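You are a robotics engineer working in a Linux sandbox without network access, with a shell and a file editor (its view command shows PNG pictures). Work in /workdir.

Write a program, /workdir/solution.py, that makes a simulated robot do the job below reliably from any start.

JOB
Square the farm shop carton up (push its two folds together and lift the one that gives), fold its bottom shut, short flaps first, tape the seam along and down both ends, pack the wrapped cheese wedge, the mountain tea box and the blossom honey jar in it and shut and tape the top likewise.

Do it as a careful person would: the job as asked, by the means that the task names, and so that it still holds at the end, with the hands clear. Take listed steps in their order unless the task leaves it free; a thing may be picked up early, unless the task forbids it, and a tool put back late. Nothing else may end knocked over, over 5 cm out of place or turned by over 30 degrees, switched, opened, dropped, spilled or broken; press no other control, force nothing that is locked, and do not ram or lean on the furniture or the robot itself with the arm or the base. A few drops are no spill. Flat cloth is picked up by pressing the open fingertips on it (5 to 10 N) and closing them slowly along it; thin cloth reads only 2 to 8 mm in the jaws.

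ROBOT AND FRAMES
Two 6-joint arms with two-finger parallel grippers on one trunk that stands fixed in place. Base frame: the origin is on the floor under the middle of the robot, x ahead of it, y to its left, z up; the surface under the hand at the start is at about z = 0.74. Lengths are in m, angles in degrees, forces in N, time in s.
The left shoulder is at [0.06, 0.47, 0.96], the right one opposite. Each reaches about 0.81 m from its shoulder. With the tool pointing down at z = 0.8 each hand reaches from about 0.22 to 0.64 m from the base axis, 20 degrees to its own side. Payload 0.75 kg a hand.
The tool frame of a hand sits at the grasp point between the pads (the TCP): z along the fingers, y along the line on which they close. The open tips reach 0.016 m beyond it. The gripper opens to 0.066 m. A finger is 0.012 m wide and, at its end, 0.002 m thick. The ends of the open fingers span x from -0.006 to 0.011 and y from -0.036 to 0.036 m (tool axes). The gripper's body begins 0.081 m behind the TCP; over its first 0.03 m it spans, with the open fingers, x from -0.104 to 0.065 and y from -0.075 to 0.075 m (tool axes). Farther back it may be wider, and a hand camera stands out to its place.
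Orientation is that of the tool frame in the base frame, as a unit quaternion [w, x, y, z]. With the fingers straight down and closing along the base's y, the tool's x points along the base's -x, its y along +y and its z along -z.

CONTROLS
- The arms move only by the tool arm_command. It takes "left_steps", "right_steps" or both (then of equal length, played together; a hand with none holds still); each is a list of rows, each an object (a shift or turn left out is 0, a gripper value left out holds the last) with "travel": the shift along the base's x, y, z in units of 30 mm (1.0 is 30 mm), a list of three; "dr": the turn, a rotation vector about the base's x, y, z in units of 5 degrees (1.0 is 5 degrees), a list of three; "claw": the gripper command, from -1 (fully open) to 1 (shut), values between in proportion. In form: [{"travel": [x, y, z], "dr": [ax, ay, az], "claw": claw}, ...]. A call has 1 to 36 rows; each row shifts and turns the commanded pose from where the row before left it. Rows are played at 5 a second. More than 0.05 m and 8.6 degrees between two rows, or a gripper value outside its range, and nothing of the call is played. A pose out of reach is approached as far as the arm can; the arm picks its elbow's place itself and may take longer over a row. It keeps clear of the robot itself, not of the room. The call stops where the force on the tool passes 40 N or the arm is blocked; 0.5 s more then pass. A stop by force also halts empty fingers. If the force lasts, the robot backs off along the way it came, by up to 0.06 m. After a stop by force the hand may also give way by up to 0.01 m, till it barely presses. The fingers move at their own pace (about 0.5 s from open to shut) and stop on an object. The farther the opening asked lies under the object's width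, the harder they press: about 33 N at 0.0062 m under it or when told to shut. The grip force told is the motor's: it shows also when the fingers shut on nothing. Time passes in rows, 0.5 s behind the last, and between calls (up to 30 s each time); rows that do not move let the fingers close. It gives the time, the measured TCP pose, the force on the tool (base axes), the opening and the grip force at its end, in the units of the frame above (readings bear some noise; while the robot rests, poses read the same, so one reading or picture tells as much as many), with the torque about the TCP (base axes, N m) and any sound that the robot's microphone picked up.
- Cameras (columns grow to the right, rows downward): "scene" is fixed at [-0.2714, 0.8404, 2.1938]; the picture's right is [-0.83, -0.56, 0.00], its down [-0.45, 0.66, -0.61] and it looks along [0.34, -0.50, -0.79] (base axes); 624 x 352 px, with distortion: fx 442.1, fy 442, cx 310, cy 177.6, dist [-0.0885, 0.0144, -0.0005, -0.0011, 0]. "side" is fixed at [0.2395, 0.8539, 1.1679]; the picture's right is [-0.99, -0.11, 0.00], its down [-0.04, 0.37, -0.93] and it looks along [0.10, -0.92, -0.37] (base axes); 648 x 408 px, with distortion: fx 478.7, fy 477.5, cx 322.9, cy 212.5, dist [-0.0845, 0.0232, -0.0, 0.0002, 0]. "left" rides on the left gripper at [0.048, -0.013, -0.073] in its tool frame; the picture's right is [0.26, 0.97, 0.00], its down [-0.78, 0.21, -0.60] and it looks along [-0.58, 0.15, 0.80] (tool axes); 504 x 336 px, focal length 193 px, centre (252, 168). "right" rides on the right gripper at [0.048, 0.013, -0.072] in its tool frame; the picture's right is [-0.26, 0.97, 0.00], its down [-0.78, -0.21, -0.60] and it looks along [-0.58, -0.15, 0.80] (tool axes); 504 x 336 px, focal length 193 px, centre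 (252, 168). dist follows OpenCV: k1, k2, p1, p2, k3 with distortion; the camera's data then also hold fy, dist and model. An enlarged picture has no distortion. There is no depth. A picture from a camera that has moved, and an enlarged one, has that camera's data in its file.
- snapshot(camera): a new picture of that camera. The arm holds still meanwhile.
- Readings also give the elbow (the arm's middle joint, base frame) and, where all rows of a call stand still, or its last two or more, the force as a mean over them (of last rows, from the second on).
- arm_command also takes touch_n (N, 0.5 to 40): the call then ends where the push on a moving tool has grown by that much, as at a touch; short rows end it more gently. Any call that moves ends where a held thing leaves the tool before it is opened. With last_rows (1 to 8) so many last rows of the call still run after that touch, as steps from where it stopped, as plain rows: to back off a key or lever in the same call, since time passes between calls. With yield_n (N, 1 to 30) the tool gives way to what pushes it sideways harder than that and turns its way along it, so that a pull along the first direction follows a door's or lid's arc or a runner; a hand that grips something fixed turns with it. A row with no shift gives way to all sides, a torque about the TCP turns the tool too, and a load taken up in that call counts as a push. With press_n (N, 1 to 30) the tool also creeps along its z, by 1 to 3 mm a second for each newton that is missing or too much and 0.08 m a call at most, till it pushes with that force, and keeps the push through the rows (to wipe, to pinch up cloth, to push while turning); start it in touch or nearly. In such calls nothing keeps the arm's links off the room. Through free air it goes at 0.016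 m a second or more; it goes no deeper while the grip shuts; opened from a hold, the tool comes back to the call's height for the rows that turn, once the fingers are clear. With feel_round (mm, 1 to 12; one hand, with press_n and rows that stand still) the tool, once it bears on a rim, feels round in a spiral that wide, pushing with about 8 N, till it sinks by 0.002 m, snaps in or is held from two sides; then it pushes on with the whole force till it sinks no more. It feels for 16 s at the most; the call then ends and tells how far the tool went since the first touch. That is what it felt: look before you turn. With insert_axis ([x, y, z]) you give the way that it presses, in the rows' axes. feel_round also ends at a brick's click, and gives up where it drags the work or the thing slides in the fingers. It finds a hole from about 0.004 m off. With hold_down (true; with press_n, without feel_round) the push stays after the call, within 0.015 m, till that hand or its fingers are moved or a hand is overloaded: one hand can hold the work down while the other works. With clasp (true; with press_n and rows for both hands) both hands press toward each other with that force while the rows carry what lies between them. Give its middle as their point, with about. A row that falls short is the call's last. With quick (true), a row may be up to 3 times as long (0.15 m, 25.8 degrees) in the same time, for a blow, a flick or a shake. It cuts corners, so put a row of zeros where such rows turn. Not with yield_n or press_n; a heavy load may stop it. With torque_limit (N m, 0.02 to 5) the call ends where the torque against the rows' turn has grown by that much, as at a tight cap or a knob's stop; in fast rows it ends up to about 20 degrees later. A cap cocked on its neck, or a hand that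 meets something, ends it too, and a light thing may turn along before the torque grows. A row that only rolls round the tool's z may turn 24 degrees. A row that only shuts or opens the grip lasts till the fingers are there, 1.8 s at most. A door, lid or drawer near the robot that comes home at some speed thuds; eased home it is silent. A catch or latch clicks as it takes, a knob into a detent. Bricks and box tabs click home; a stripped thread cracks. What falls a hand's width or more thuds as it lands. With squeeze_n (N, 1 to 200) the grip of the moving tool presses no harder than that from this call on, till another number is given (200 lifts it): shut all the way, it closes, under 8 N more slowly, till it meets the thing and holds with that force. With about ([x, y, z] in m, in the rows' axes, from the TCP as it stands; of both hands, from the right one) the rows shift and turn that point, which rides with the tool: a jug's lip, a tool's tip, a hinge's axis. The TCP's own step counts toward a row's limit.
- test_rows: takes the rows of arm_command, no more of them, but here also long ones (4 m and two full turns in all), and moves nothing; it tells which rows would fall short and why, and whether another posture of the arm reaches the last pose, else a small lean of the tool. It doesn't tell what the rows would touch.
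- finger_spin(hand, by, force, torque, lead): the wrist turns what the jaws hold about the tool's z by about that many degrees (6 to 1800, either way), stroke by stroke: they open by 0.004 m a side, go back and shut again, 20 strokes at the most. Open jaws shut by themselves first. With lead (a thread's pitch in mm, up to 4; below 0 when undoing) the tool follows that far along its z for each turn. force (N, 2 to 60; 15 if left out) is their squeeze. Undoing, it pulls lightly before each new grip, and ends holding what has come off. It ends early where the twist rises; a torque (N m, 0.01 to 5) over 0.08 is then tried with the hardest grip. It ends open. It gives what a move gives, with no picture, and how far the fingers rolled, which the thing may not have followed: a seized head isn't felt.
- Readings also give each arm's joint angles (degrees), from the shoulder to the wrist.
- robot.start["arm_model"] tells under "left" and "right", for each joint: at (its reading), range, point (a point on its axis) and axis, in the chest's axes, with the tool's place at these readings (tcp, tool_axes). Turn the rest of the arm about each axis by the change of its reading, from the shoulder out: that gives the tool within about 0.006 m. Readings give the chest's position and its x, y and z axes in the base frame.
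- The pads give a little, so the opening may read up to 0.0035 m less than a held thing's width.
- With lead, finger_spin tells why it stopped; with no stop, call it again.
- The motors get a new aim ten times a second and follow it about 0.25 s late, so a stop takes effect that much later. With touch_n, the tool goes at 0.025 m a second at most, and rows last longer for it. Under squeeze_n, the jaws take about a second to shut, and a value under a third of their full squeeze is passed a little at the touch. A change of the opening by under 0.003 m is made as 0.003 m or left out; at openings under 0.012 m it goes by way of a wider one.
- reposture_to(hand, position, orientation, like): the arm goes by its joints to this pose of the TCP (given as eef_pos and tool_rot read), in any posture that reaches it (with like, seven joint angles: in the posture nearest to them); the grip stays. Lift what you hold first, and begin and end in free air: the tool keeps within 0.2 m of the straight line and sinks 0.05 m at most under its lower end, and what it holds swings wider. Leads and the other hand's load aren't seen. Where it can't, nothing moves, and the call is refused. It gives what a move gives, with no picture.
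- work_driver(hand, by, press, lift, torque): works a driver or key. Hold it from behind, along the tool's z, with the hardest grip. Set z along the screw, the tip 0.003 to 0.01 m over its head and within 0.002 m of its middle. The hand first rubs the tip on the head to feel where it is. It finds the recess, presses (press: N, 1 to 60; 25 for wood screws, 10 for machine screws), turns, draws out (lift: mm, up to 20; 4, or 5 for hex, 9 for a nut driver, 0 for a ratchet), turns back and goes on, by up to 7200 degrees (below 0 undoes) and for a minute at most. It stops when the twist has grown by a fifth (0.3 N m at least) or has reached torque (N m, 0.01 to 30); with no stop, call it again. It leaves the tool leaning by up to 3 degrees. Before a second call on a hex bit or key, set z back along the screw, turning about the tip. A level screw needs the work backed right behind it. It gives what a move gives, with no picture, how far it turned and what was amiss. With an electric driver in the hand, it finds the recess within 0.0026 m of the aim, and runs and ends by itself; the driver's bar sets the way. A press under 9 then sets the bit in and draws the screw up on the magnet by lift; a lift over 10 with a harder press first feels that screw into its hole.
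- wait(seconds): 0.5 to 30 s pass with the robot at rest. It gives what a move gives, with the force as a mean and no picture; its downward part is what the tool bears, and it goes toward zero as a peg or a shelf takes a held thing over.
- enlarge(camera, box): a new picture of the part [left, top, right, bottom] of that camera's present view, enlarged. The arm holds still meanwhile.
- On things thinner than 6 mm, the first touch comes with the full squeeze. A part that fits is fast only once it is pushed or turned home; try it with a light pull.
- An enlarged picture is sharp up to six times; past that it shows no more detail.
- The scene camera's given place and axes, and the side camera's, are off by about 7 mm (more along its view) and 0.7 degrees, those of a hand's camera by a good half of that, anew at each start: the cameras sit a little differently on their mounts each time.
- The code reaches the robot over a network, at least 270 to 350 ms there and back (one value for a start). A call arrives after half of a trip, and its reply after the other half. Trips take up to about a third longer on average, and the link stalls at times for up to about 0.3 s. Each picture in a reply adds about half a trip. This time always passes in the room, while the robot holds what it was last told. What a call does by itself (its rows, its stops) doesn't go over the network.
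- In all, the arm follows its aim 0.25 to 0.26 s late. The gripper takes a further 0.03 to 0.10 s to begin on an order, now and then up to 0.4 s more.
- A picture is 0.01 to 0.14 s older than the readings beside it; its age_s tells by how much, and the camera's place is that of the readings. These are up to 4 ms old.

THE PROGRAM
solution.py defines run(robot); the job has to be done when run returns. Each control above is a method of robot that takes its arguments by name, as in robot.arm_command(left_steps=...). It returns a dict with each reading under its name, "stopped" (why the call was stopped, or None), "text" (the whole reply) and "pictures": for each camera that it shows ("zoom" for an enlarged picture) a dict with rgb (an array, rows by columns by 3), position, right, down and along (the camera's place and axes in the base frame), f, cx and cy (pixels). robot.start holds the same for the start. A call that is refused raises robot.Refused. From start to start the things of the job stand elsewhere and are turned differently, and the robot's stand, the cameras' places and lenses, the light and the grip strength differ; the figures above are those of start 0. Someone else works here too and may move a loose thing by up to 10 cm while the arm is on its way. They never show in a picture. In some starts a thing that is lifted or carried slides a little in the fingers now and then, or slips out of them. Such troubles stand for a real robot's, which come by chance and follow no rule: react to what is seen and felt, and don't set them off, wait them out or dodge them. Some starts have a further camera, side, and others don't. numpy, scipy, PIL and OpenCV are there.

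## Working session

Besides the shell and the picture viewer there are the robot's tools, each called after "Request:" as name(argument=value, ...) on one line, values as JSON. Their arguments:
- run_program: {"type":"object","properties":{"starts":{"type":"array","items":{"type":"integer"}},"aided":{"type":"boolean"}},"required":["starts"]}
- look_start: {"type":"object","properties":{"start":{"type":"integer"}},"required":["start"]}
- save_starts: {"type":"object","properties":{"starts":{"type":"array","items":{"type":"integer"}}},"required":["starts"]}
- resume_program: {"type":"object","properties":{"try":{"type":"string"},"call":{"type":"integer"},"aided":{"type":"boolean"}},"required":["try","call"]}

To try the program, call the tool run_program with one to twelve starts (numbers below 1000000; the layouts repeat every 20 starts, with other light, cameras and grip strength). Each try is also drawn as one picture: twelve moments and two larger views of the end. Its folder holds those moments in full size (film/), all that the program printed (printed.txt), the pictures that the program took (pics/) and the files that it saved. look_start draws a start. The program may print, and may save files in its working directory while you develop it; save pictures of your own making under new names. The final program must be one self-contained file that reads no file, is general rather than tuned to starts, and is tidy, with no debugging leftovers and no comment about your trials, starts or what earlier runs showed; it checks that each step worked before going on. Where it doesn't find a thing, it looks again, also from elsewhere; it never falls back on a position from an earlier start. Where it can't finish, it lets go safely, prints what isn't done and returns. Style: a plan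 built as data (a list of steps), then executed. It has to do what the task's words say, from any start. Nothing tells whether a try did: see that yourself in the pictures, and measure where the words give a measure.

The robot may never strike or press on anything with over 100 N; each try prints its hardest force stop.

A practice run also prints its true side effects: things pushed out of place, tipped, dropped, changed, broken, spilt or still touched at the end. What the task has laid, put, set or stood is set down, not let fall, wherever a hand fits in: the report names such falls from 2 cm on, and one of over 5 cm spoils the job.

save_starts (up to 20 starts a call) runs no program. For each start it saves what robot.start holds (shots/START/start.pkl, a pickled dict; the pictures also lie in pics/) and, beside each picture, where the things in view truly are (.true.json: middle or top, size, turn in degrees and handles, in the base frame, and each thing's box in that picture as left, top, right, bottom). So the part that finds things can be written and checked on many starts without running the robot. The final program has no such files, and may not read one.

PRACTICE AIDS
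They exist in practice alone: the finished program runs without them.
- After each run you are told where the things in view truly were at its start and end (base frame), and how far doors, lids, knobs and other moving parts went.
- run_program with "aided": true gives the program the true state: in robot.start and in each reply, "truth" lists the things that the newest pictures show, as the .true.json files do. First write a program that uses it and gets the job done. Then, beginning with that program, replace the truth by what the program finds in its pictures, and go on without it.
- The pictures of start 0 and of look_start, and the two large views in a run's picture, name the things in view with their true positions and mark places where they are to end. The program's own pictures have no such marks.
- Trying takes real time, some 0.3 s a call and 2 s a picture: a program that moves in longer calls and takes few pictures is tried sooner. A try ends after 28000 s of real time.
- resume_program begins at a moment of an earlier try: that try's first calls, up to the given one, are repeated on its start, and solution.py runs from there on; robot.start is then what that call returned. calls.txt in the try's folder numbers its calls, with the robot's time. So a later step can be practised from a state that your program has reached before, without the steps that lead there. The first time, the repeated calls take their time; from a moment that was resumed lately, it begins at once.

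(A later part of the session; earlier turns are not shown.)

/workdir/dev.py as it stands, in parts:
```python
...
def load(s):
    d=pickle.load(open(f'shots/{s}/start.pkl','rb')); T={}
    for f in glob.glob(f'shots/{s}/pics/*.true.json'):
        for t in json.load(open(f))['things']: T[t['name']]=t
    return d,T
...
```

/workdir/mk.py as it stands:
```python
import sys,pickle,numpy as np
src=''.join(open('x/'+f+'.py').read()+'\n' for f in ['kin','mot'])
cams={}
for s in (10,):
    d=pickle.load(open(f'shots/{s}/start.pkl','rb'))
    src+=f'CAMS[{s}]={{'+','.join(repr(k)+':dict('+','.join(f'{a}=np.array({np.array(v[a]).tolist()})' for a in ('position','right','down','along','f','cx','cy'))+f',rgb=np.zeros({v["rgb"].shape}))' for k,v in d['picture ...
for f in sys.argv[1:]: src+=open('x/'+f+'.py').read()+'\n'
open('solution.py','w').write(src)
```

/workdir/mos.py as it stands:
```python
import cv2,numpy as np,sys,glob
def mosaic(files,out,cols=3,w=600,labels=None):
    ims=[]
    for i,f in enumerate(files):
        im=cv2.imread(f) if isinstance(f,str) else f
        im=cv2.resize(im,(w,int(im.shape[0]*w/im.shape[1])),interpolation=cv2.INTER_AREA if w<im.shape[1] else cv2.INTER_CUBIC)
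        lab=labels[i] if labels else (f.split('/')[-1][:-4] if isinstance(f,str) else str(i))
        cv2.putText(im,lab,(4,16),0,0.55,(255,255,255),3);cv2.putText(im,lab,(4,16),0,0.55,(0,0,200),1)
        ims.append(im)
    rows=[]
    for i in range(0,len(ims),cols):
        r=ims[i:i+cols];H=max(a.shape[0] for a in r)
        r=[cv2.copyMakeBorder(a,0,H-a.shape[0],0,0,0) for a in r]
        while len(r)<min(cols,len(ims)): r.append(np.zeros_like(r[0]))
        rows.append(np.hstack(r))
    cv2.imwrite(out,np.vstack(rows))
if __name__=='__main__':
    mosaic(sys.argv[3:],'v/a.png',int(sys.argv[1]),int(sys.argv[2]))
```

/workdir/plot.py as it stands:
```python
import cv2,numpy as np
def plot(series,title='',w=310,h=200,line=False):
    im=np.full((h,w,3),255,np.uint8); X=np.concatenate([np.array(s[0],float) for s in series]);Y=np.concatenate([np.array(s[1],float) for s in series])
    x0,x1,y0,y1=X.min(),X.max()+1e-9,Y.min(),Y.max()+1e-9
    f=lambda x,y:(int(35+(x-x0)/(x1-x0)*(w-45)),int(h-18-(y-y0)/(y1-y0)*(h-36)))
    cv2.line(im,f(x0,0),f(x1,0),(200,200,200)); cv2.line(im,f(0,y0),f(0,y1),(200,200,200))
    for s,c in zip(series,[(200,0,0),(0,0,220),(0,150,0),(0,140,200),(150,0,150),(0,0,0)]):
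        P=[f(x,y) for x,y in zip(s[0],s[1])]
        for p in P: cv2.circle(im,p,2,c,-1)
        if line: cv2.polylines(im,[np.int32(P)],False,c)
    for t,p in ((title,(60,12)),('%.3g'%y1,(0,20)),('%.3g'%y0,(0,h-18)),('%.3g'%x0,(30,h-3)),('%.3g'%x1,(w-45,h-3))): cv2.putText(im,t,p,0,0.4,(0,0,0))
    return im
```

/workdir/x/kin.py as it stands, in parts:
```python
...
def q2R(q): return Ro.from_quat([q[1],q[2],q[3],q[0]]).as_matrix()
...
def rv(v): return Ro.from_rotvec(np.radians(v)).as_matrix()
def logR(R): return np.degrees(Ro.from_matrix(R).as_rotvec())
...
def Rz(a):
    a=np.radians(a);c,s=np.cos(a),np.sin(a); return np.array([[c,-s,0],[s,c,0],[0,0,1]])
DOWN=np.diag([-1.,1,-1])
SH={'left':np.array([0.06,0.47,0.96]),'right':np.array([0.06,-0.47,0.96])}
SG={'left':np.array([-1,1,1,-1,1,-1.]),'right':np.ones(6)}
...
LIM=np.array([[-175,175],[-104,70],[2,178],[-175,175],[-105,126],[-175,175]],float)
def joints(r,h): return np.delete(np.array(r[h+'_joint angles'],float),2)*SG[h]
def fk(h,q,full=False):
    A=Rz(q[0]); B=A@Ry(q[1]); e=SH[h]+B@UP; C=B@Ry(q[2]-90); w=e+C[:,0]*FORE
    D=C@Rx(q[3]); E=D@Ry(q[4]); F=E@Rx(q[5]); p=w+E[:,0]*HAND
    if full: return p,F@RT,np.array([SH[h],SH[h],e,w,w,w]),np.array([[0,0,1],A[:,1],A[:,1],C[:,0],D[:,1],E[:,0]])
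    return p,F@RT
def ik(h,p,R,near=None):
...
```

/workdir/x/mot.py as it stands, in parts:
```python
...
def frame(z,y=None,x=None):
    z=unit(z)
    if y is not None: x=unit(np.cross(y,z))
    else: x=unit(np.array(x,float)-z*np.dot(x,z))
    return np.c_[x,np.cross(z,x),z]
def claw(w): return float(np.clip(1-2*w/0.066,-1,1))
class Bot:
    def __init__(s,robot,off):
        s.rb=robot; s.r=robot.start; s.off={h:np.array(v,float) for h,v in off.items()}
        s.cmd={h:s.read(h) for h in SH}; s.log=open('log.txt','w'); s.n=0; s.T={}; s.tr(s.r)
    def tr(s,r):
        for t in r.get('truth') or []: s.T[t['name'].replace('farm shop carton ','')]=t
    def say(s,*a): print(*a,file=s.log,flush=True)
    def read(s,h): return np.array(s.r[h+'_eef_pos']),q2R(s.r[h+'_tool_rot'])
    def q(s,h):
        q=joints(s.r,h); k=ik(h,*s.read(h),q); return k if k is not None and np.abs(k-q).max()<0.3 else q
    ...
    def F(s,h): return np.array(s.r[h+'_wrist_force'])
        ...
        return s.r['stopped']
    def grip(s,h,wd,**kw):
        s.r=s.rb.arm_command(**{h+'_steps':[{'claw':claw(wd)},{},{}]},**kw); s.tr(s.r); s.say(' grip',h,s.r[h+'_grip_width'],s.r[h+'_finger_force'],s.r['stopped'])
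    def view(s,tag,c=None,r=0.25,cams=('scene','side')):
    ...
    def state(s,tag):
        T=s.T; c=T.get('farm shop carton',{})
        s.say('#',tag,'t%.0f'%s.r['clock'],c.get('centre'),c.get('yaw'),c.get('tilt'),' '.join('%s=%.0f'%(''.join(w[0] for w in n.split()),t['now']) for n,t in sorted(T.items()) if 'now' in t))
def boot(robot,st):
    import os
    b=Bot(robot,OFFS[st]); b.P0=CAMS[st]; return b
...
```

View /workdir/v/a.png

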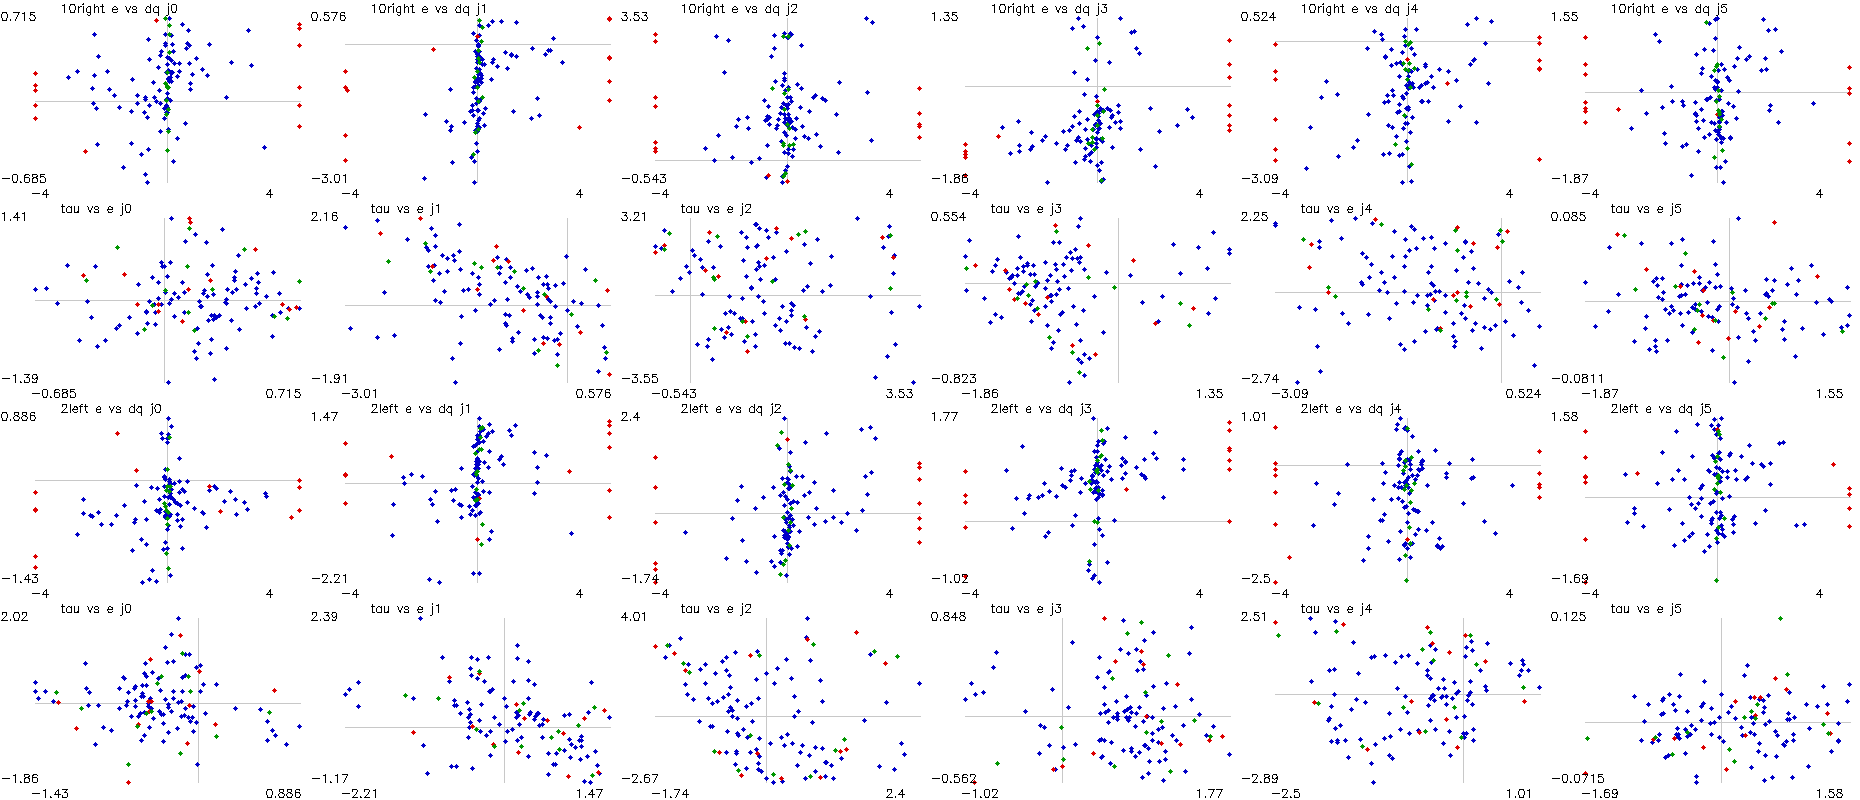

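```bash
cd /workdir; python3 - <<'EOF'
import sys; sys.path.insert(0,'x')
from kin import *
from plot import *
np.set_printoptions(precision=1,suppress=True,linewidth=170)
s,h=10,'right'
L=[l[h] for l in pickle.load(open(f'runs/008_start{s}/lag.pkl','rb'))]
pp=None
for l in L[:40]:
    pc,Rc=fk(h,l[0]);p,R=fk(h,l[1])
    print(l[4],l[5],'%.1f'%l[6],'step',(pc-pp)*1000 if pp is not None else '','e',(pc-p)*1000,logR(Rc@R.T),'F',l[2]); pp=pc
EOF
```

```text
0.03 0 3.5 step  e [ 2.7  0.7 -0.4] [-0.1 -1.   0.2] F [-9.  -1.1  0.8]
0.03 2 4.9 step [ 0. -0.  0.] e [ 2.6  0.3 -0.9] [-0.3 -1.2  0.2] F [-8.5 -1.2 -0.3]
0.006 1 6.3 step [ 2.3 -0.  10.9] e [ 2.1 -0.4  4.2] [-0.3 -2.  -0.2] F [-3.  -0.2 -3. ]
0.006 1 8.9 step [-0.4 -4.5  8.5] e [-0.5 -0.9  4.2] [-0.4 -2.2 -0.4] F [10.5  1.7 -1.2]
0.006 1 10.7 step [ 19.1  -1.2 -10.4] e [ 3.3 -0.3 -1. ] [-0.5 -1.5 -0.4] F [-8.4 -1.8  0.8]
0.006 1 12.6 step [  8.   -6.8 -13.6] e [ 2.5 -0.2 -2.7] [-0.7 -1.5  0. ] F [-8.2 -1.7  1.5]
0.006 1 14.6 step [-11.3 -18.2 -13.5] e [-2.2 -1.6 -5.8] [-0.6 -0.3 -0.1] F [0.6 0.7 1.7]
0.006 1 15.8 step [-1.2 -0.2 -0.7] e [-2.  -1.6 -4.6] [-0.6 -0.5 -0.1] F [-2.   0.3  1.5]
0.006 1 18.0 step [-5.2 25.6 -0.3] e [ 1.6  1.2 -1.6] [-0.5 -1.   0.4] F [-9.5 -1.8  0.7]
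0.03 0 22.4 step [-83.1 -80.8 215.4] e [-3.9 -1.3  3.2] [-0.8 -1.   0.2] F [ 1.2  0.5 -4.6]
0.03 2 23.8 step [-0.  0.  0.] e [-4.  -1.1  2.6] [-0.7 -0.9  0.2] F [ 0.7 -0.4 -3.3]
0.006 1 25.4 step [  1.    4.7 -11. ] e [-2.   1.2 -6. ] [-0.5 -0.2  0.3] F [2.1 0.4 4.4]
0.006 1 26.8 step [-1.4 -7.8 -4.8] e [-3.2 -1.9 -4.4] [-1.1 -0.2  0.1] F [5.2 2.7 3.8]
0.006 1 28.9 step [16.1 19.7  1.1] e [ 1.5  0.5 -3.3] [-0.6 -0.8  0.2] F [-4.3 -1.6 -2.2]
0.006 1 30.3 step [-1.5  7.8  2.9] e [ 0.5  0.8 -4. ] [-0.4 -0.5  0.4] F [-6.8 -2.  -6.8]
0.006 1 31.7 step [-4.6  4.2  7.1] e [-1.5  0.3  0. ] [-0.3 -1.1  0.2] F [-3.2 -0.2 -6.2]
0.006 1 34.1 step [ 14.1 -21.7 -23.6] e [ 0.1 -1.2 -7.2] [-0.8  0.2  0. ] F [-1.5  0.7  1.2]
0.006 1 35.5 step [ 2.5  1.9 -1.1] e [ 0.3  0.7 -3.3] [-0.6 -0.5  0.3] F [-6.7 -2.8 -6. ]
0.03 0 39.5 step [-43.3 -17.1 -68.2] e [-1.2 -0.8 -2.1] [-0.3 -0.7  0.1] F [6.8 1.3 4.3]
0.03 2 40.9 step [0. 0. 0.] e [-1.3 -0.5 -2.1] [-0.3 -0.7  0.2] F [6.7 0.8 2.1]
0.006 1 42.1 step [-0.3 -0.2  0.2] e [-1.6 -0.5 -1.9] [-0.4 -0.9 -0.1] F [5.5 1.6 1.8]
0.006 1 43.9 step [ -0.  -13.2  -2.5] e [ 0.8 -0.4 -2.9] [-0.7 -0.2  0.5] F [-4.8  1.2 -2.8]
0.006 1 45.1 step [-1.4  0.4  1. ] e [-0.2  0.2 -2.4] [-0.5 -0.5  0.5] F [-5.   0.3 -4.8]
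0.006 1 46.5 step [ 2.  -5.6 -4. ] e [ 0.8 -1.8 -5.3] [-0.5 -0.3  0.1] F [-3.1  0.7 -0.2]
0.006 1 48.0 step [-4.2 -6.6  3.2] e [-2.9 -2.6 -1.5] [-0.7 -0.8  0.5] F [ 1.4  1.6 -3. ]
0.006 1 49.8 step [ 11.4 -13.2   3.1] e [-2.6 -1.  -1.2] [-0.7 -1.   0.3] F [7.1 0.8 3.7]
0.006 1 51.2 step [-3.6  2.9 -5.6] e [-2.9  0.6 -2.1] [-0.5  0.   0.6] F [4.3 1.2 1.9]
0.03 0 54.2 step [161.2  -7.4  -5.9] e [ 3.4 -1.4  0.1] [ 0.1 -0.6  0.5] F [-5.9 -0.4 -1.9]
0.03 2 55.6 step [ 0. -0.  0.] e [ 2.6 -1.3  0.7] [ 0.1 -0.6  0.5] F [-6.9 -0.7 -2.8]
0.006 1 57.6 step [  0.6 -14.6 -21.4] e [ 0.2 -0.9 -4. ] [0.3 0.4 0.4] F [-1.8  1.3  0.2]
0.006 1 59.0 step [ 0.9 -5.1 -5. ] e [ 0.3 -1.4 -5. ] [0.3 0.2 0.2] F [ 0.9 -0.3  4.5]
0.006 1 60.5 step [ 0.4 -7.7 -8.4] e [ 0.5 -2.2 -5.2] [0.4 0.  0.4] F [-0.7  0.2  2.4]
0.006 1 62.1 step [ 2.3 -9.1 -9.6] e [-0.1 -3.  -6.1] [0.4 0.3 0.1] F [0.6 0.1 3.7]
0.006 1 63.5 step [-2.7  6.8  3.2] e [-1.2  0.7  2.1] [ 0.4 -0.7  0.7] F [ 8.2 -0.9  2.7]
0.006 1 64.9 step [2.6 6.6 2.5] e [1.  0.9 2.9] [ 0.3 -0.8  0.7] F [-0.9 -1.  -0.9]
0.006 1 66.3 step [-1.5 -1.  -6.6] e [ 0.2 -1.1 -3. ] [0.4 0.1 0.5] F [-4.   1.2 -1.1]
0.03 0 69.9 step [-53.  -71.7  99.5] e [-1.3  0.3  3.1] [-1.3 -0.9 -0. ] F [ 0.1 -0.4 -2.8]
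0.03 2 71.3 step [0. 0. 0.] e [-1.3  0.3  2.9] [-1.2 -0.7 -0.1] F [-0.1 -0.8 -2.3]
0.006 1 72.5 step [3.4 1.  3. ] e [-0.4  0.2  0.3] [-1.  -0.7 -0.4] F [1.7 0.1 0.6]
0.006 1 74.0 step [ 1.6 -6.1 -3.1] e [-0.4 -2.1 -1.9] [-1.4 -0.3 -0.5] F [-8.8  1.1 -6.8]
```

```bash
cd /workdir; python3 - <<'EOF'
import sys; sys.path.insert(0,'x')
from kin import *
from plot import *
np.set_printoptions(precision=2,suppress=True,linewidth=170)
rows=[]
for s,h in ((10,'right'),(2,'left')):
    L=[l[h] for l in pickle.load(open(f'runs/008_start{s}/lag.pkl','rb'))]
    qc=np.array([l[0] for l in L]);q=np.array([l[1] for l in L]); e=qc-q; v=np.array([l[4] for l in L]); hold=np.array([l[5] for l in L])
    tau=[];E=[]
    for l in L:
        p,R,O,Ax=fk(h,l[1],True); tau.append([Ax[j]@(np.cross(p-O[j],l[2])+l[3]) for j in range(6)])
        pc,Rc=fk(h,l[0]); E.append(np.r_[(pc-p)*1000,logR(Rc@R.T)])
    tau=np.array(tau); sl=v<0.01; E=np.array(E)
    de=np.diff(e,axis=0)[sl[1:]]; dt=np.diff(tau,axis=0)[sl[1:]]
    rows.append(np.hstack([plot([(de[:,j],dt[:,j])],f'dtau vs de j{j}') for j in range(6)]))
    k=np.arange(len(L))
    rows.append(np.hstack([plot([(k[m],E[m,j]) for m in (sl,~sl&(hold==0),~sl&(hold==2))],f'E{j} vs k') for j in range(6)]))
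cv2.imwrite('v/a.png',np.vstack(rows))
EOF
```

```text
(no output)
```

View /workdir/v/a.png

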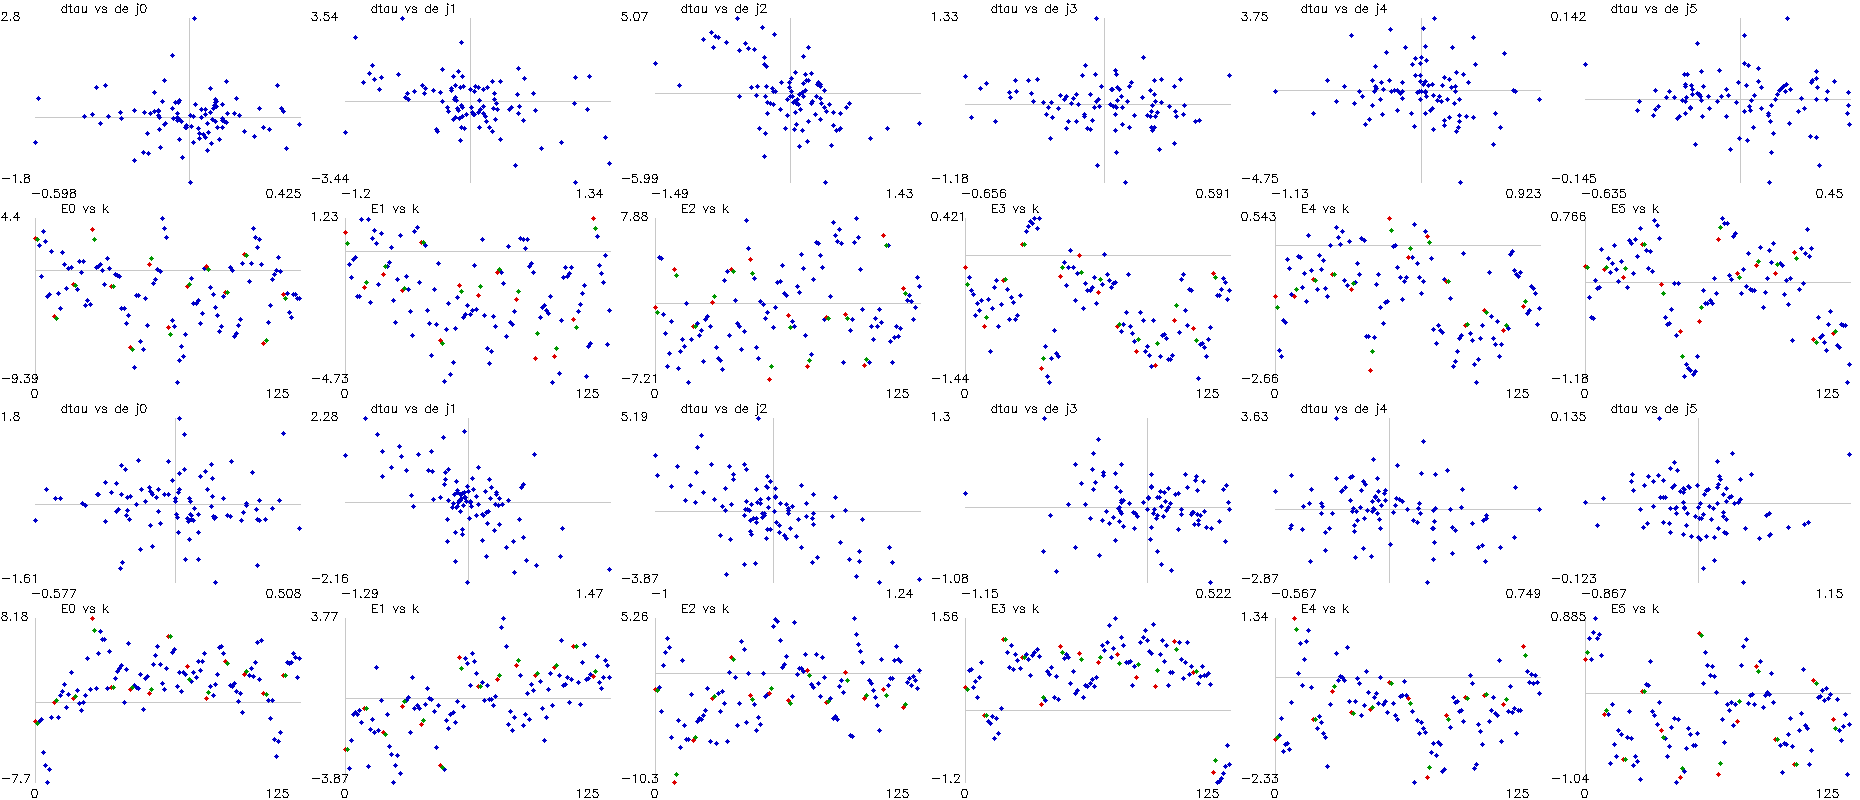

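```bash
cd /workdir; python3 - <<'EOF'
import sys; sys.path.insert(0,'x')
from kin import *
from plot import *
from scipy.optimize import least_squares
np.set_printoptions(precision=2,suppress=True,linewidth=170)
def feats(h,q):
    p,R,O,A=fk(h,q,True); e=O[2];w=O[3]
    ms=[(0.8,O[0]+(e-O[0])*0.7,2),(0.32,e+(w-e)*0.35,3),(0.41,e+(w-e)*0.8,4),(0.12,w+R[:,2]*0.04,5),(0.6,w+R[:,2]*0.11-R[:,0]*0.02,6)]
    return np.array([sum(A[j]@np.cross(c-O[j],[0,0,-9.81*m]) for m,c,k in ms if k>j) for j in range(6)])
rows=[]
for s in (10,2):
  for h in ('right','left'):
    L=[l[h] for l in pickle.load(open(f'runs/008_start{s}/lag.pkl','rb'))]
    qc=np.array([l[0] for l in L]);q=np.array([l[1] for l in L]); G=np.array([feats(h,x) for x in q]); out=[]; pl=[]
    for j in range(6):
        def f(x):
            c=qc[1:,j]+x[0]+x[1]*G[1:,j]; return np.clip(q[:-1,j],c-x[2],c+x[2])-q[1:,j]
        r=least_squares(f,[0,0,0.2]); out.append(np.r_[r.x,r.fun.std(),(qc-q)[:,j].std()])
        pl.append(plot([(G[:,j] if j else q[:,0],(q-qc)[:,j])],f'{s}{h} j{j} q-qc vs G'))
    print(s,h,'bias,c,f,res,raw');print(np.array(out).T); rows.append(np.hstack(pl))
cv2.imwrite('v/a.png',np.vstack(rows[:2]))
EOF
```

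```text
10 right bias,c,f,res,raw
[[-0.16  0.59 -5.75  0.65  1.39 -0.22]
 [ 0.    0.11  1.29  0.87 -0.74 12.56]
 [ 0.21  0.93  0.71  0.64  0.77  0.33]
 [ 0.24  0.45  0.72  0.47  0.55  0.37]
 [ 0.3   0.82  0.96  0.71  0.84  0.76]]
10 left bias,c,f,res,raw
[[ 0.25 -0.58  1.58 -0.49  0.36 -0.11]
 [-0.01  0.11 -0.44  0.34  0.71  5.98]
 [ 0.25  0.74  0.79  0.38  0.49  0.43]
 [ 0.35  0.45  0.47  0.39  0.41  0.52]
 [ 0.41  0.73  0.78  0.51  0.58  0.7 ]]
2 right bias,c,f,res,raw
[[-0.25  0.61 -6.9   0.65  1.24 -0.4 ]
 [ 0.    0.11  1.63  0.94 -0.77 11.75]
 [ 0.23  0.88  0.63  0.63  0.68  0.38]
 [ 0.27  0.47  0.66  0.51  0.52  0.37]
 [ 0.35  0.81  0.88  0.73  0.77  0.77]]
2 left bias,c,f,res,raw
[[ 0.36 -0.82  1.11 -0.68  0.58  0.02]
 [ 0.    0.16 -0.33  0.27  0.76  5.66]
 [ 0.32  0.76  0.86  0.47  0.64  0.49]
 [ 0.35  0.49  0.59  0.41  0.55  0.52]
 [ 0.44  0.79  0.92  0.57  0.78  0.71]]
```

```bash
cd /workdir; cat > x/e4.py <<'EOF'
A=np.array
def run(robot):
    b=Bot(robot,{'left':[0]*6,'right':[0]*6}); L=[]
    Q0={'left':A([-5,10,90,-20,70,0.]),'right':A([5,10,90,20,70,0.])}
    def go(Q,v,hold,tag):
        b.go(left=fk('left',Q['left']),right=fk('right',Q['right']),v=v,w=v*230,hold=hold)
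        L.append({h:(ik(h,*b.cmd[h],Q[h]),b.q(h),b.F(h),A(b.r[h+'_moment']),tag) for h in Q})
    go(Q0,0.03,1,-1)
    for j in range(6):
        for a in list(np.arange(0.25,2.6,0.25))+list(np.arange(2.25,-2.6,-0.25))+list(np.arange(-2.25,0.1,0.25)):
            go({h:Q0[h]+np.eye(6)[j]*a for h in Q0},0.01,0,j)
    D=A([[0,0,0,0,0,0],[10,20,-30,30,-20,60],[-10,-20,20,-40,20,-60],[0,10,0,60,-30,0]])
    for k in range(3):
        for d in D: go({h:Q0[h]+d*SG[h] for h in Q0},0.03,1,6)
    pickle.dump(L,open('lag.pkl','wb'))
EOF
python3 mk.py e4
```

```text
(no output)
```

Request:
run_program(starts=[1], aided=true)

```text
start 1: the program ran to its end; ended at 297 s after 253 calls; force stops 0; side effects: none; picture: runs/009_start1/film.png
truly, at the start (base frame, m): farm shop carton middle [0.346, -0.311, 0.742], turned -94.0 degrees; wrapped cheese wedge middle [0.312, 0.008, 0.76], turned -160.0 degrees; farm shop carton inside top [0.302, -0.307, 0.818], turned -94.0 degrees; mountain tea box middle [0.404, -0.127, 0.76], turned 22.0 degrees; blossom honey jar middle [0.57, -0.028, 0.771], turned 46.0 degrees; farm shop carton back bottom flap middle [0.247, -0.454, 0.751], turned to 0.0 degrees (shut 90.0, open 0.0); farm shop carton front bottom flap middle [0.258, -0.304, 0.742], turned to 0.0 degrees (shut 90.0, open 0.0); farm shop carton back wall middle [0.335, -0.46, 0.751], turned to 178.0 degrees (shut 90.0, open 0.0); farm shop carton left bottom flap middle [0.264, -0.269, 0.748], turned to 0.0 degrees (shut 90.0, open 0.0); farm shop carton right bottom flap middle [0.248, -0.489, 0.744], turned to -0.0 degrees (shut 90.0, open 0.0); farm shop carton left wall middle [0.349, -0.276, 0.748], turned to 2.0 degrees (shut 90.0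, open 0.0); farm shop carton right wall middle [0.333, -0.495, 0.744], turned to 2.0 degrees (shut 90.0, open 0.0); farm shop carton back top flap middle [0.424, -0.467, 0.751], turned to 0.0 degrees (shut 90.0, open 0.0); farm shop carton front top flap middle [0.435, -0.317, 0.742], turned to 0.0 degrees (shut 90.0, open 0.0); farm shop carton left top flap middle [0.434, -0.282, 0.748], turned to 0.0 degrees (shut 90.0, open 0.0); farm shop carton right top flap middle [0.417, -0.502, 0.744], turned to -0.0 degrees (shut 90.0, open 0.0)
truly, at the end (base frame, m): farm shop carton middle [0.346, -0.311, 0.742], turned -94.0 degrees; wrapped cheese wedge middle [0.312, 0.008, 0.76], turned -160.0 degrees; farm shop carton inside top [0.302, -0.307, 0.818], turned -94.0 degrees; mountain tea box middle [0.404, -0.127, 0.76], turned 22.0 degrees; blossom honey jar middle [0.57, -0.028, 0.771], turned 46.0 degrees; leaflet middle [0.721, -0.308, 0.873], turned -87.0 degrees; farm shop carton left top flap middle [0.434, -0.282, 0.748], turned to 0.0 degrees (shut 90.0, open 0.0); farm shop carton front top flap middle [0.435, -0.317, 0.742], turned to 0.0 degrees (shut 90.0, open 0.0); farm shop carton back top flap middle [0.424, -0.467, 0.751], turned to 0.0 degrees (shut 90.0, open 0.0); farm shop carton left wall middle [0.349, -0.276, 0.748], turned to 2.0 degrees (shut 90.0, open 0.0); farm shop carton right top flap middle [0.417, -0.502, 0.744], turned to -0.0 degrees (shut 90.0, open 0.0); farm shop carton back wall middle [0.335, -0.46, 0.751], turned to 178.0 degrees (shut 90.0, open 0.0)
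truly, parts that move: farm shop carton back bottom flap turns from 90 (shut) to 0 (open) degrees: 0 at the start, 0 to 0 on the way, 0 at the end; farm shop carton front bottom flap turns from 90 (shut) to 0 (open) degrees: 0 at the start, 0 to 0 on the way, 0 at the end; farm shop carton back wall turns from 90 (shut) to 0 (open) degrees: 178 at the start, 178 to 178 on the way, 178 at the end; farm shop carton left bottom flap turns from 90 (shut) to 0 (open) degrees: 0 at the start, 0 to 0 on the way, 0 at the end; farm shop carton right bottom flap turns from 90 (shut) to 0 (open) degrees: -0 at the start, -0 to -0 on the way, -0 at the end; farm shop carton left wall turns from 90 (shut) to 0 (open) degrees: 2 at the start, 2 to 2 on the way, 2 at the end; farm shop carton right wall turns from 90 (shut) to 0 (open) degrees: 2 at the start, 2 to 2 on the way, 2 at the end; farm shop carton back top flap turns from 90 (shut) to 0 (open) degrees: 0 at the start, 0 to 0 on the way, 0 at the end
```

```bash
cd /workdir; python3 - <<'EOF'
import sys,glob; sys.path.insert(0,'x')
from kin import *
from plot import *
np.set_printoptions(precision=2,suppress=True,linewidth=170)
rows=[]
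for h in ('right','left'):
    L=[l[h] for l in pickle.load(open(sorted(glob.glob('runs/*/lag.pkl'))[-1],'rb'))]
    qc=np.array([l[0] for l in L]);q=np.array([l[1] for l in L]); tag=np.array([l[4] for l in L])
    rows.append(np.hstack([plot([(qc[tag==j,j]-qc[0,j],(q-qc)[tag==j,i]) for i in [j]],f'{h} j{j} q-qc vs qc',line=True) for j in range(6)]))
    rows.append(np.hstack([plot([(np.arange(len(L)),(q-qc)[:,j])],f'{h} j{j} q-qc vs k',line=True) for j in range(6)]))
    if h=='right': print((q-qc)[tag==6])
cv2.imwrite('v/a.png',np.vstack(rows))
EOF
```

```text
[[-0.08  0.48  0.29  0.2   0.05 -0.38]
 [ 0.16  0.43  0.56 -0.98  0.09  0.73]
 [-0.24  1.25 -1.04  1.03  1.14 -0.56]
 [ 0.41 -0.16  0.73  0.44 -0.72 -0.49]
 [-0.27  1.17  0.23  0.49 -0.39 -0.02]
 [ 0.37 -0.47  1.77 -0.85 -0.81  0.46]
 [-0.53  1.16 -0.78  1.    0.92 -0.52]
 [ 0.18 -0.4   0.94  0.64 -0.63 -0.44]
 [-0.52  0.88  0.57  1.01 -0.4  -0.19]
 [ 0.33 -0.62  2.23 -0.53 -1.33  0.08]
 [-0.51  0.61 -0.77  1.44  1.44 -0.5 ]
 [ 0.13 -0.45  0.85  0.82 -0.71 -0.39]]
```

View /workdir/v/a.png

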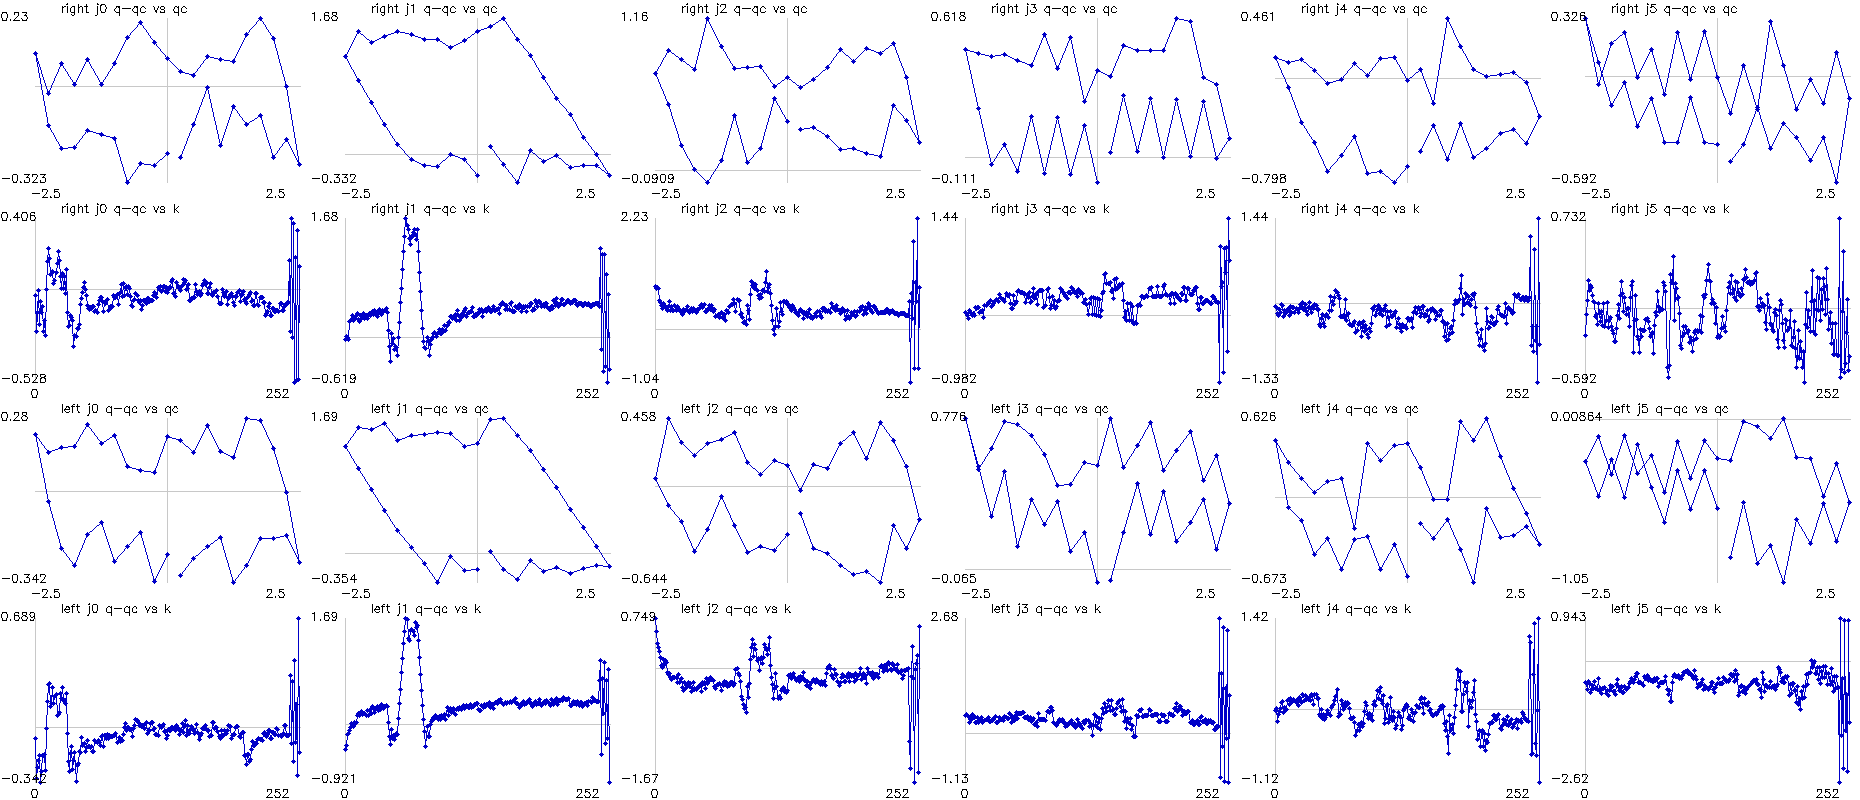

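```bash
cd /workdir; python3 - <<'EOF'
import sys; sys.path.insert(0,'x')
from kin import *
from dev import load
from scipy.optimize import least_squares
np.set_printoptions(precision=2,suppress=True,linewidth=170)
def feats(h,q):
    p,R,O,A=fk(h,q,True); e=O[2];w=O[3]
    ms=[(0.8,O[0]+(e-O[0])*0.7,2),(0.32,e+(w-e)*0.35,3),(0.41,e+(w-e)*0.8,4),(0.12,w+R[:,2]*0.04,5),(0.6,w+R[:,2]*0.11-R[:,0]*0.02,6)]
    return np.array([sum(A[j]@np.cross(c-O[j],[0,0,-9.81*m]) for m,c,k in ms if k>j) for j in range(6)])
for s in (10,2):
  d,T=load(s)
  for h in ('right','left'):
    L=[l[h] for l in pickle.load(open(f'runs/008_start{s}/lag.pkl','rb'))]
    q=np.array([l[1] for l in L]); C=[fk(h,l[0]) for l in L]; q0=joints(d,h); p0,R0=fk(h,q0); G=np.array([feats(h,x) for x in q])
    def f(x,ret=False):
        off=x[:6]; pt,Rt=fk(h,q0+off); pt=pt+x[12:15]/1000; Rt=rv(x[15:18])@Rt
        qc=np.array([ik(h,pt+p-p0,R@R0.T@Rt,qq) for (p,R),qq in zip(C,q)])-off
        c=qc[1:]+x[18:24]*G[1:]; r=np.clip(q[:-1],c-x[6:12],c+x[6:12])-q[1:]
        return r if ret else np.r_[r.ravel(),x[:6]*0.05,x[12:]*0.05]
    r=least_squares(f,np.r_[[0]*6,[0.3]*6,[0]*12]); print(s,h,'off',r.x[:6],'f',r.x[6:12],'init',r.x[12:18],'g',r.x[18:],'res',f(r.x,1).std(0))
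EOF
```

```text
10 right off [-0.04 -0.09 -0.13  0.02  0.03 -0.  ] f [0.12 0.59 0.42 0.17 0.27 0.14] init [ 1.2   1.16  6.52  0.69 -0.5   0.05] g [0.   0.1  0.15 0.48 0.21 0.49] res [0.14 0.2  0.24 0.17 0.2  0.19]
10 left off [-0.09 -0.7  -0.76 -0.04  0.35 -0.  ] f [0.18 0.52 0.54 0.15 0.21 0.16] init [-2.38 -0.81 -0.46  0.17  0.01 -0.05] g [ 0.    0.06 -0.1   0.53  0.72  1.43] res [0.25 0.18 0.19 0.18 0.23 0.23]
2 right off [-0.   -0.38  0.39  0.07 -0.08 -0.  ] f [0.16 0.62 0.41 0.17 0.24 0.18] init [ 2.11  2.18  6.1   0.79 -0.61  0.09] g [-0.    0.09  0.19  0.66  0.23  1.63] res [0.16 0.25 0.28 0.18 0.2  0.19]
2 left off [-0.11 -0.37 -0.59 -0.09  0.13 -0.  ] f [0.21 0.52 0.57 0.25 0.17 0.2 ] init [-1.57  0.12  2.67 -0.23 -0.41  0.01] g [ 0.    0.09 -0.04  0.48  0.48  1.15] res [0.25 0.21 0.24 0.18 0.26 0.22]
```

```bash
cd /workdir
python3 - <<'EOF'
s=open('/workdir/x/mot.py').read()
a=s.index('class Bot:'); b=s.index('    def grip(')
new='''FRIC=np.array([0.16,0.56,0.48,0.19,0.24,0.18]); SAG=np.array([0,0.09,0.07,0.5,0.4,1.0])
def grav(h,q,load=None):
    p,R,O,A=fk(h,q,True); e=O[2];w=O[3]
    ms=[(0.8,O[0]+(e-O[0])*0.7,2),(0.32,e+(w-e)*0.35,3),(0.41,e+(w-e)*0.8,4),(0.12,w+R[:,2]*0.04,5),(0.6,w+R[:,2]*0.11-R[:,0]*0.02,6)]
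    if load is not None: ms.append((load[0],p+R@load[1],6))
    return np.array([sum(A[j]@np.cross(c-O[j],[0,0,-9.81*m]) for m,c,k in ms if k>j) for j in range(6)])
class Bot:
    def __init__(s,robot,off):
        s.rb=robot; s.r=robot.start; s.off={h:np.array(v,float) for h,v in off.items()}
        s.cmd={h:s.read(h) for h in SH}; s.log=open('log.txt','w'); s.n=0; s.T={}; s.tr(s.r)
        s.aim={h:s.q(h)+s.off[h] for h in SH}; s.lean={h:np.zeros(6) for h in SH}; s.load={h:None for h in SH}; s.verbose=True
        for h in SH: s.cmd[h]=fk(h,s.q(h)-SAG*grav(h,s.q(h)))
    def tr(s,r):
        for t in r.get('truth') or []: s.T[t['name'].replace('farm shop carton ','')]=t
    def say(s,*a): print(*a,file=s.log,flush=True)
    def read(s,h): return np.array(s.r[h+'_eef_pos']),q2R(s.r[h+'_tool_rot'])
    def q(s,h):
        q=joints(s.r,h); k=ik(h,*s.read(h),q); return k if k is not None and np.abs(k-q).max()<0.3 else q
    def pose(s,h): return fk(h,s.q(h)+s.off[h])
    def goal(s,h): return fk(h,s.aim[h])
    def F(s,h): return np.array(s.r[h+'_wrist_force'])
    def go(s,left=None,right=None,v=0.03,w=7,hold=0,free='lr',**kw):
        P={h:(p if isinstance(p,list) else [p]) for h,p in (('left',left),('right',right)) if p is not None}
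        n=max(len(p) for p in P.values()); rows={h:[] for h in P}; cur={h:s.goal(h) for h in P}; c={h:(s.cmd[h],s.aim[h],s.lean[h]) for h in P}; cs={h:[] for h in P}
        for i in range(n):
            W={h:P[h][min(i,len(P[h])-1)] for h in P}
            m=max(1,*[int(np.ceil(max(np.linalg.norm(W[h][0]-cur[h][0])/v,np.linalg.norm(logR(W[h][1]@cur[h][1].T))/w)-1e-6)) for h in P])
            for h in P:
                p0,R0=cur[h]; p1,R1=np.array(W[h][0],float),W[h][1]; d=logR(R1@R0.T)
                for k in range(1,m+1):
                    cm,q0,ln=c[h]
                    q=ik(h,p0+(p1-p0)*k/m,rv(d*k/m)@R0,q0)
                    if q is None: raise RuntimeError(f'{h} out of reach {p1}')
                    if (q<LIM[:,0]).any() or (q>LIM[:,1]).any(): s.say('LIMIT',h,q)
                    ln=np.clip(ln+(q-q0)/0.3,-1,1)
                    pr,Rr=fk(h,q-s.off[h]+FRIC*ln-SAG*grav(h,q,s.load[h])); dp=pr-cm[0]; dr=logR(Rr@cm[1].T)
                    dp*=min(1,0.049/(np.linalg.norm(dp)+1e-9)); dr*=min(1,8.5/(np.linalg.norm(dr)+1e-9))
                    row={'travel':list(dp/0.03),'dr':list(dr/5)}
                    if len(W[h])>2 and k==1: row['claw']=claw(W[h][2])
                    rows[h].append(row); c[h]=((cm[0]+dp,rv(dr)@cm[1]),q,ln); cs[h].append(c[h])
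                cur[h]=(p1,R1)
        for h in P: rows[h]+=[{}]*hold; cs[h]+=[cs[h][-1]]*hold
        N=len(rows[h])
        for i in range(0,N,36):
            s.r=s.rb.arm_command(**{h+'_steps':rows[h][i:i+36] for h in P},**kw); s.tr(s.r)
            for h in P: s.cmd[h],s.aim[h],s.lean[h]=(s.read(h),s.q(h)+s.off[h],np.zeros(6)) if s.r['stopped'] else cs[h][min(i+35,N-1)]
            if s.r['stopped']: s.say('STOP',s.r['stopped']); break
        for h in P:
            p,R=s.pose(h); e=p-cur[h][0]; er=logR(R@cur[h][1].T)
            if s.verbose: s.say(' t%.0f'%s.r['clock'],h[0],p,'e',(e*1000).round(1),er.round(1),'F',s.F(h).round(0),'w',s.r[h+'_grip_width'],'q',s.q(h).round(0).astype(int))
            if h[0] in free and not s.r['stopped'] and np.linalg.norm(e)<0.015: s.cmd[h]=(s.cmd[h][0]+0.5*e,rv(0.5*er)@s.cmd[h][1])
        return s.r['stopped']
'''
open('/workdir/x/mot.py','w').write(s[:a]+new+s[b:])
EOF
cat > x/e2.py <<'EOF'
A=np.array
tip=lambda p,R,o=(0,0,0.016):(A(p)-R@A(o),R)
def tiltR(a,sg,**k):
    a=np.radians(a); return [0,sg*np.sin(a),-np.cos(a)]
def run(robot):
    b=boot(robot,10)
    x0=0.375; yl=-0.015; yh=-0.235; C=[0.375,-0.18,0.8]
    J=Rz(-50)@DOWN
    b.go(left=[([0.384,0.109,0.88],J),([0.384,0.109,0.82],J)],hold=2)
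    b.go(left=([0.384,0.109,0.785],J),v=0.01,hold=1); b.grip('left',0.03)
    b.go(left=[([0.384,0.109,0.88],J),([0.30,0.39,0.88],DOWN),([0.30,0.39,0.81],DOWN)])
    b.go(left=([0.30,0.39,0.785],DOWN),v=0.01); b.grip('left',0.066)
    b.go(left=([0.30,0.39,0.9],DOWN))
    RL=frame(tiltR(45,-1),x=[0,1,0]); ol=(0.008,0,0.016)
    RR=frame(tiltR(17,1),y=[0,1,0]); o=(0.0025,-0.033,0.016)
    b.go(left=tip([x0,yl+0.012,0.88],RL,ol)+(0,),right=tip([x0,-0.40,0.86],RR,o))
    b.go(left=tip([x0,yl+0.012,0.76],RL,ol),right=tip([x0,-0.40,0.76],RR,o),v=0.02,hold=1)
    b.go(left=tip([x0,yl+0.012,0.748],RL,ol),right=tip([x0,-0.40,0.748],RR,o),v=0.005)
    b.go(left=tip([x0,yl+0.012,0.738],RL,ol),right=tip([x0,-0.40,0.742],RR,o),v=0.005,free='r')
    for d in (0.0,-0.008,-0.012,-0.016,-0.02):
        b.go(right=tip([x0,-0.385-d,0.742],RR,o),v=0.005,hold=1,free=''); b.state('')
    b.view('push',C,cams=('left','right'))
    yh+=0.008
    for a in (5,10,20,35,50,70,90,100):
        r=0.140
        b.go(right=tip([x0,yh-r*np.cos(np.radians(a)),0.742+(r-0.015*a/90)*np.sin(np.radians(a))],RR,o),v=0.008,hold=1,free='')
        b.view('a%d'%a,C,cams=('scene','left','right') if a in(20,50,90) else ('side',))
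    b.go(right=tip([x0,-0.28,0.93],RR,o),v=0.01)
    b.view('rel',C)
EOF
python3 mk.py e2
```

```text
(no output)
```

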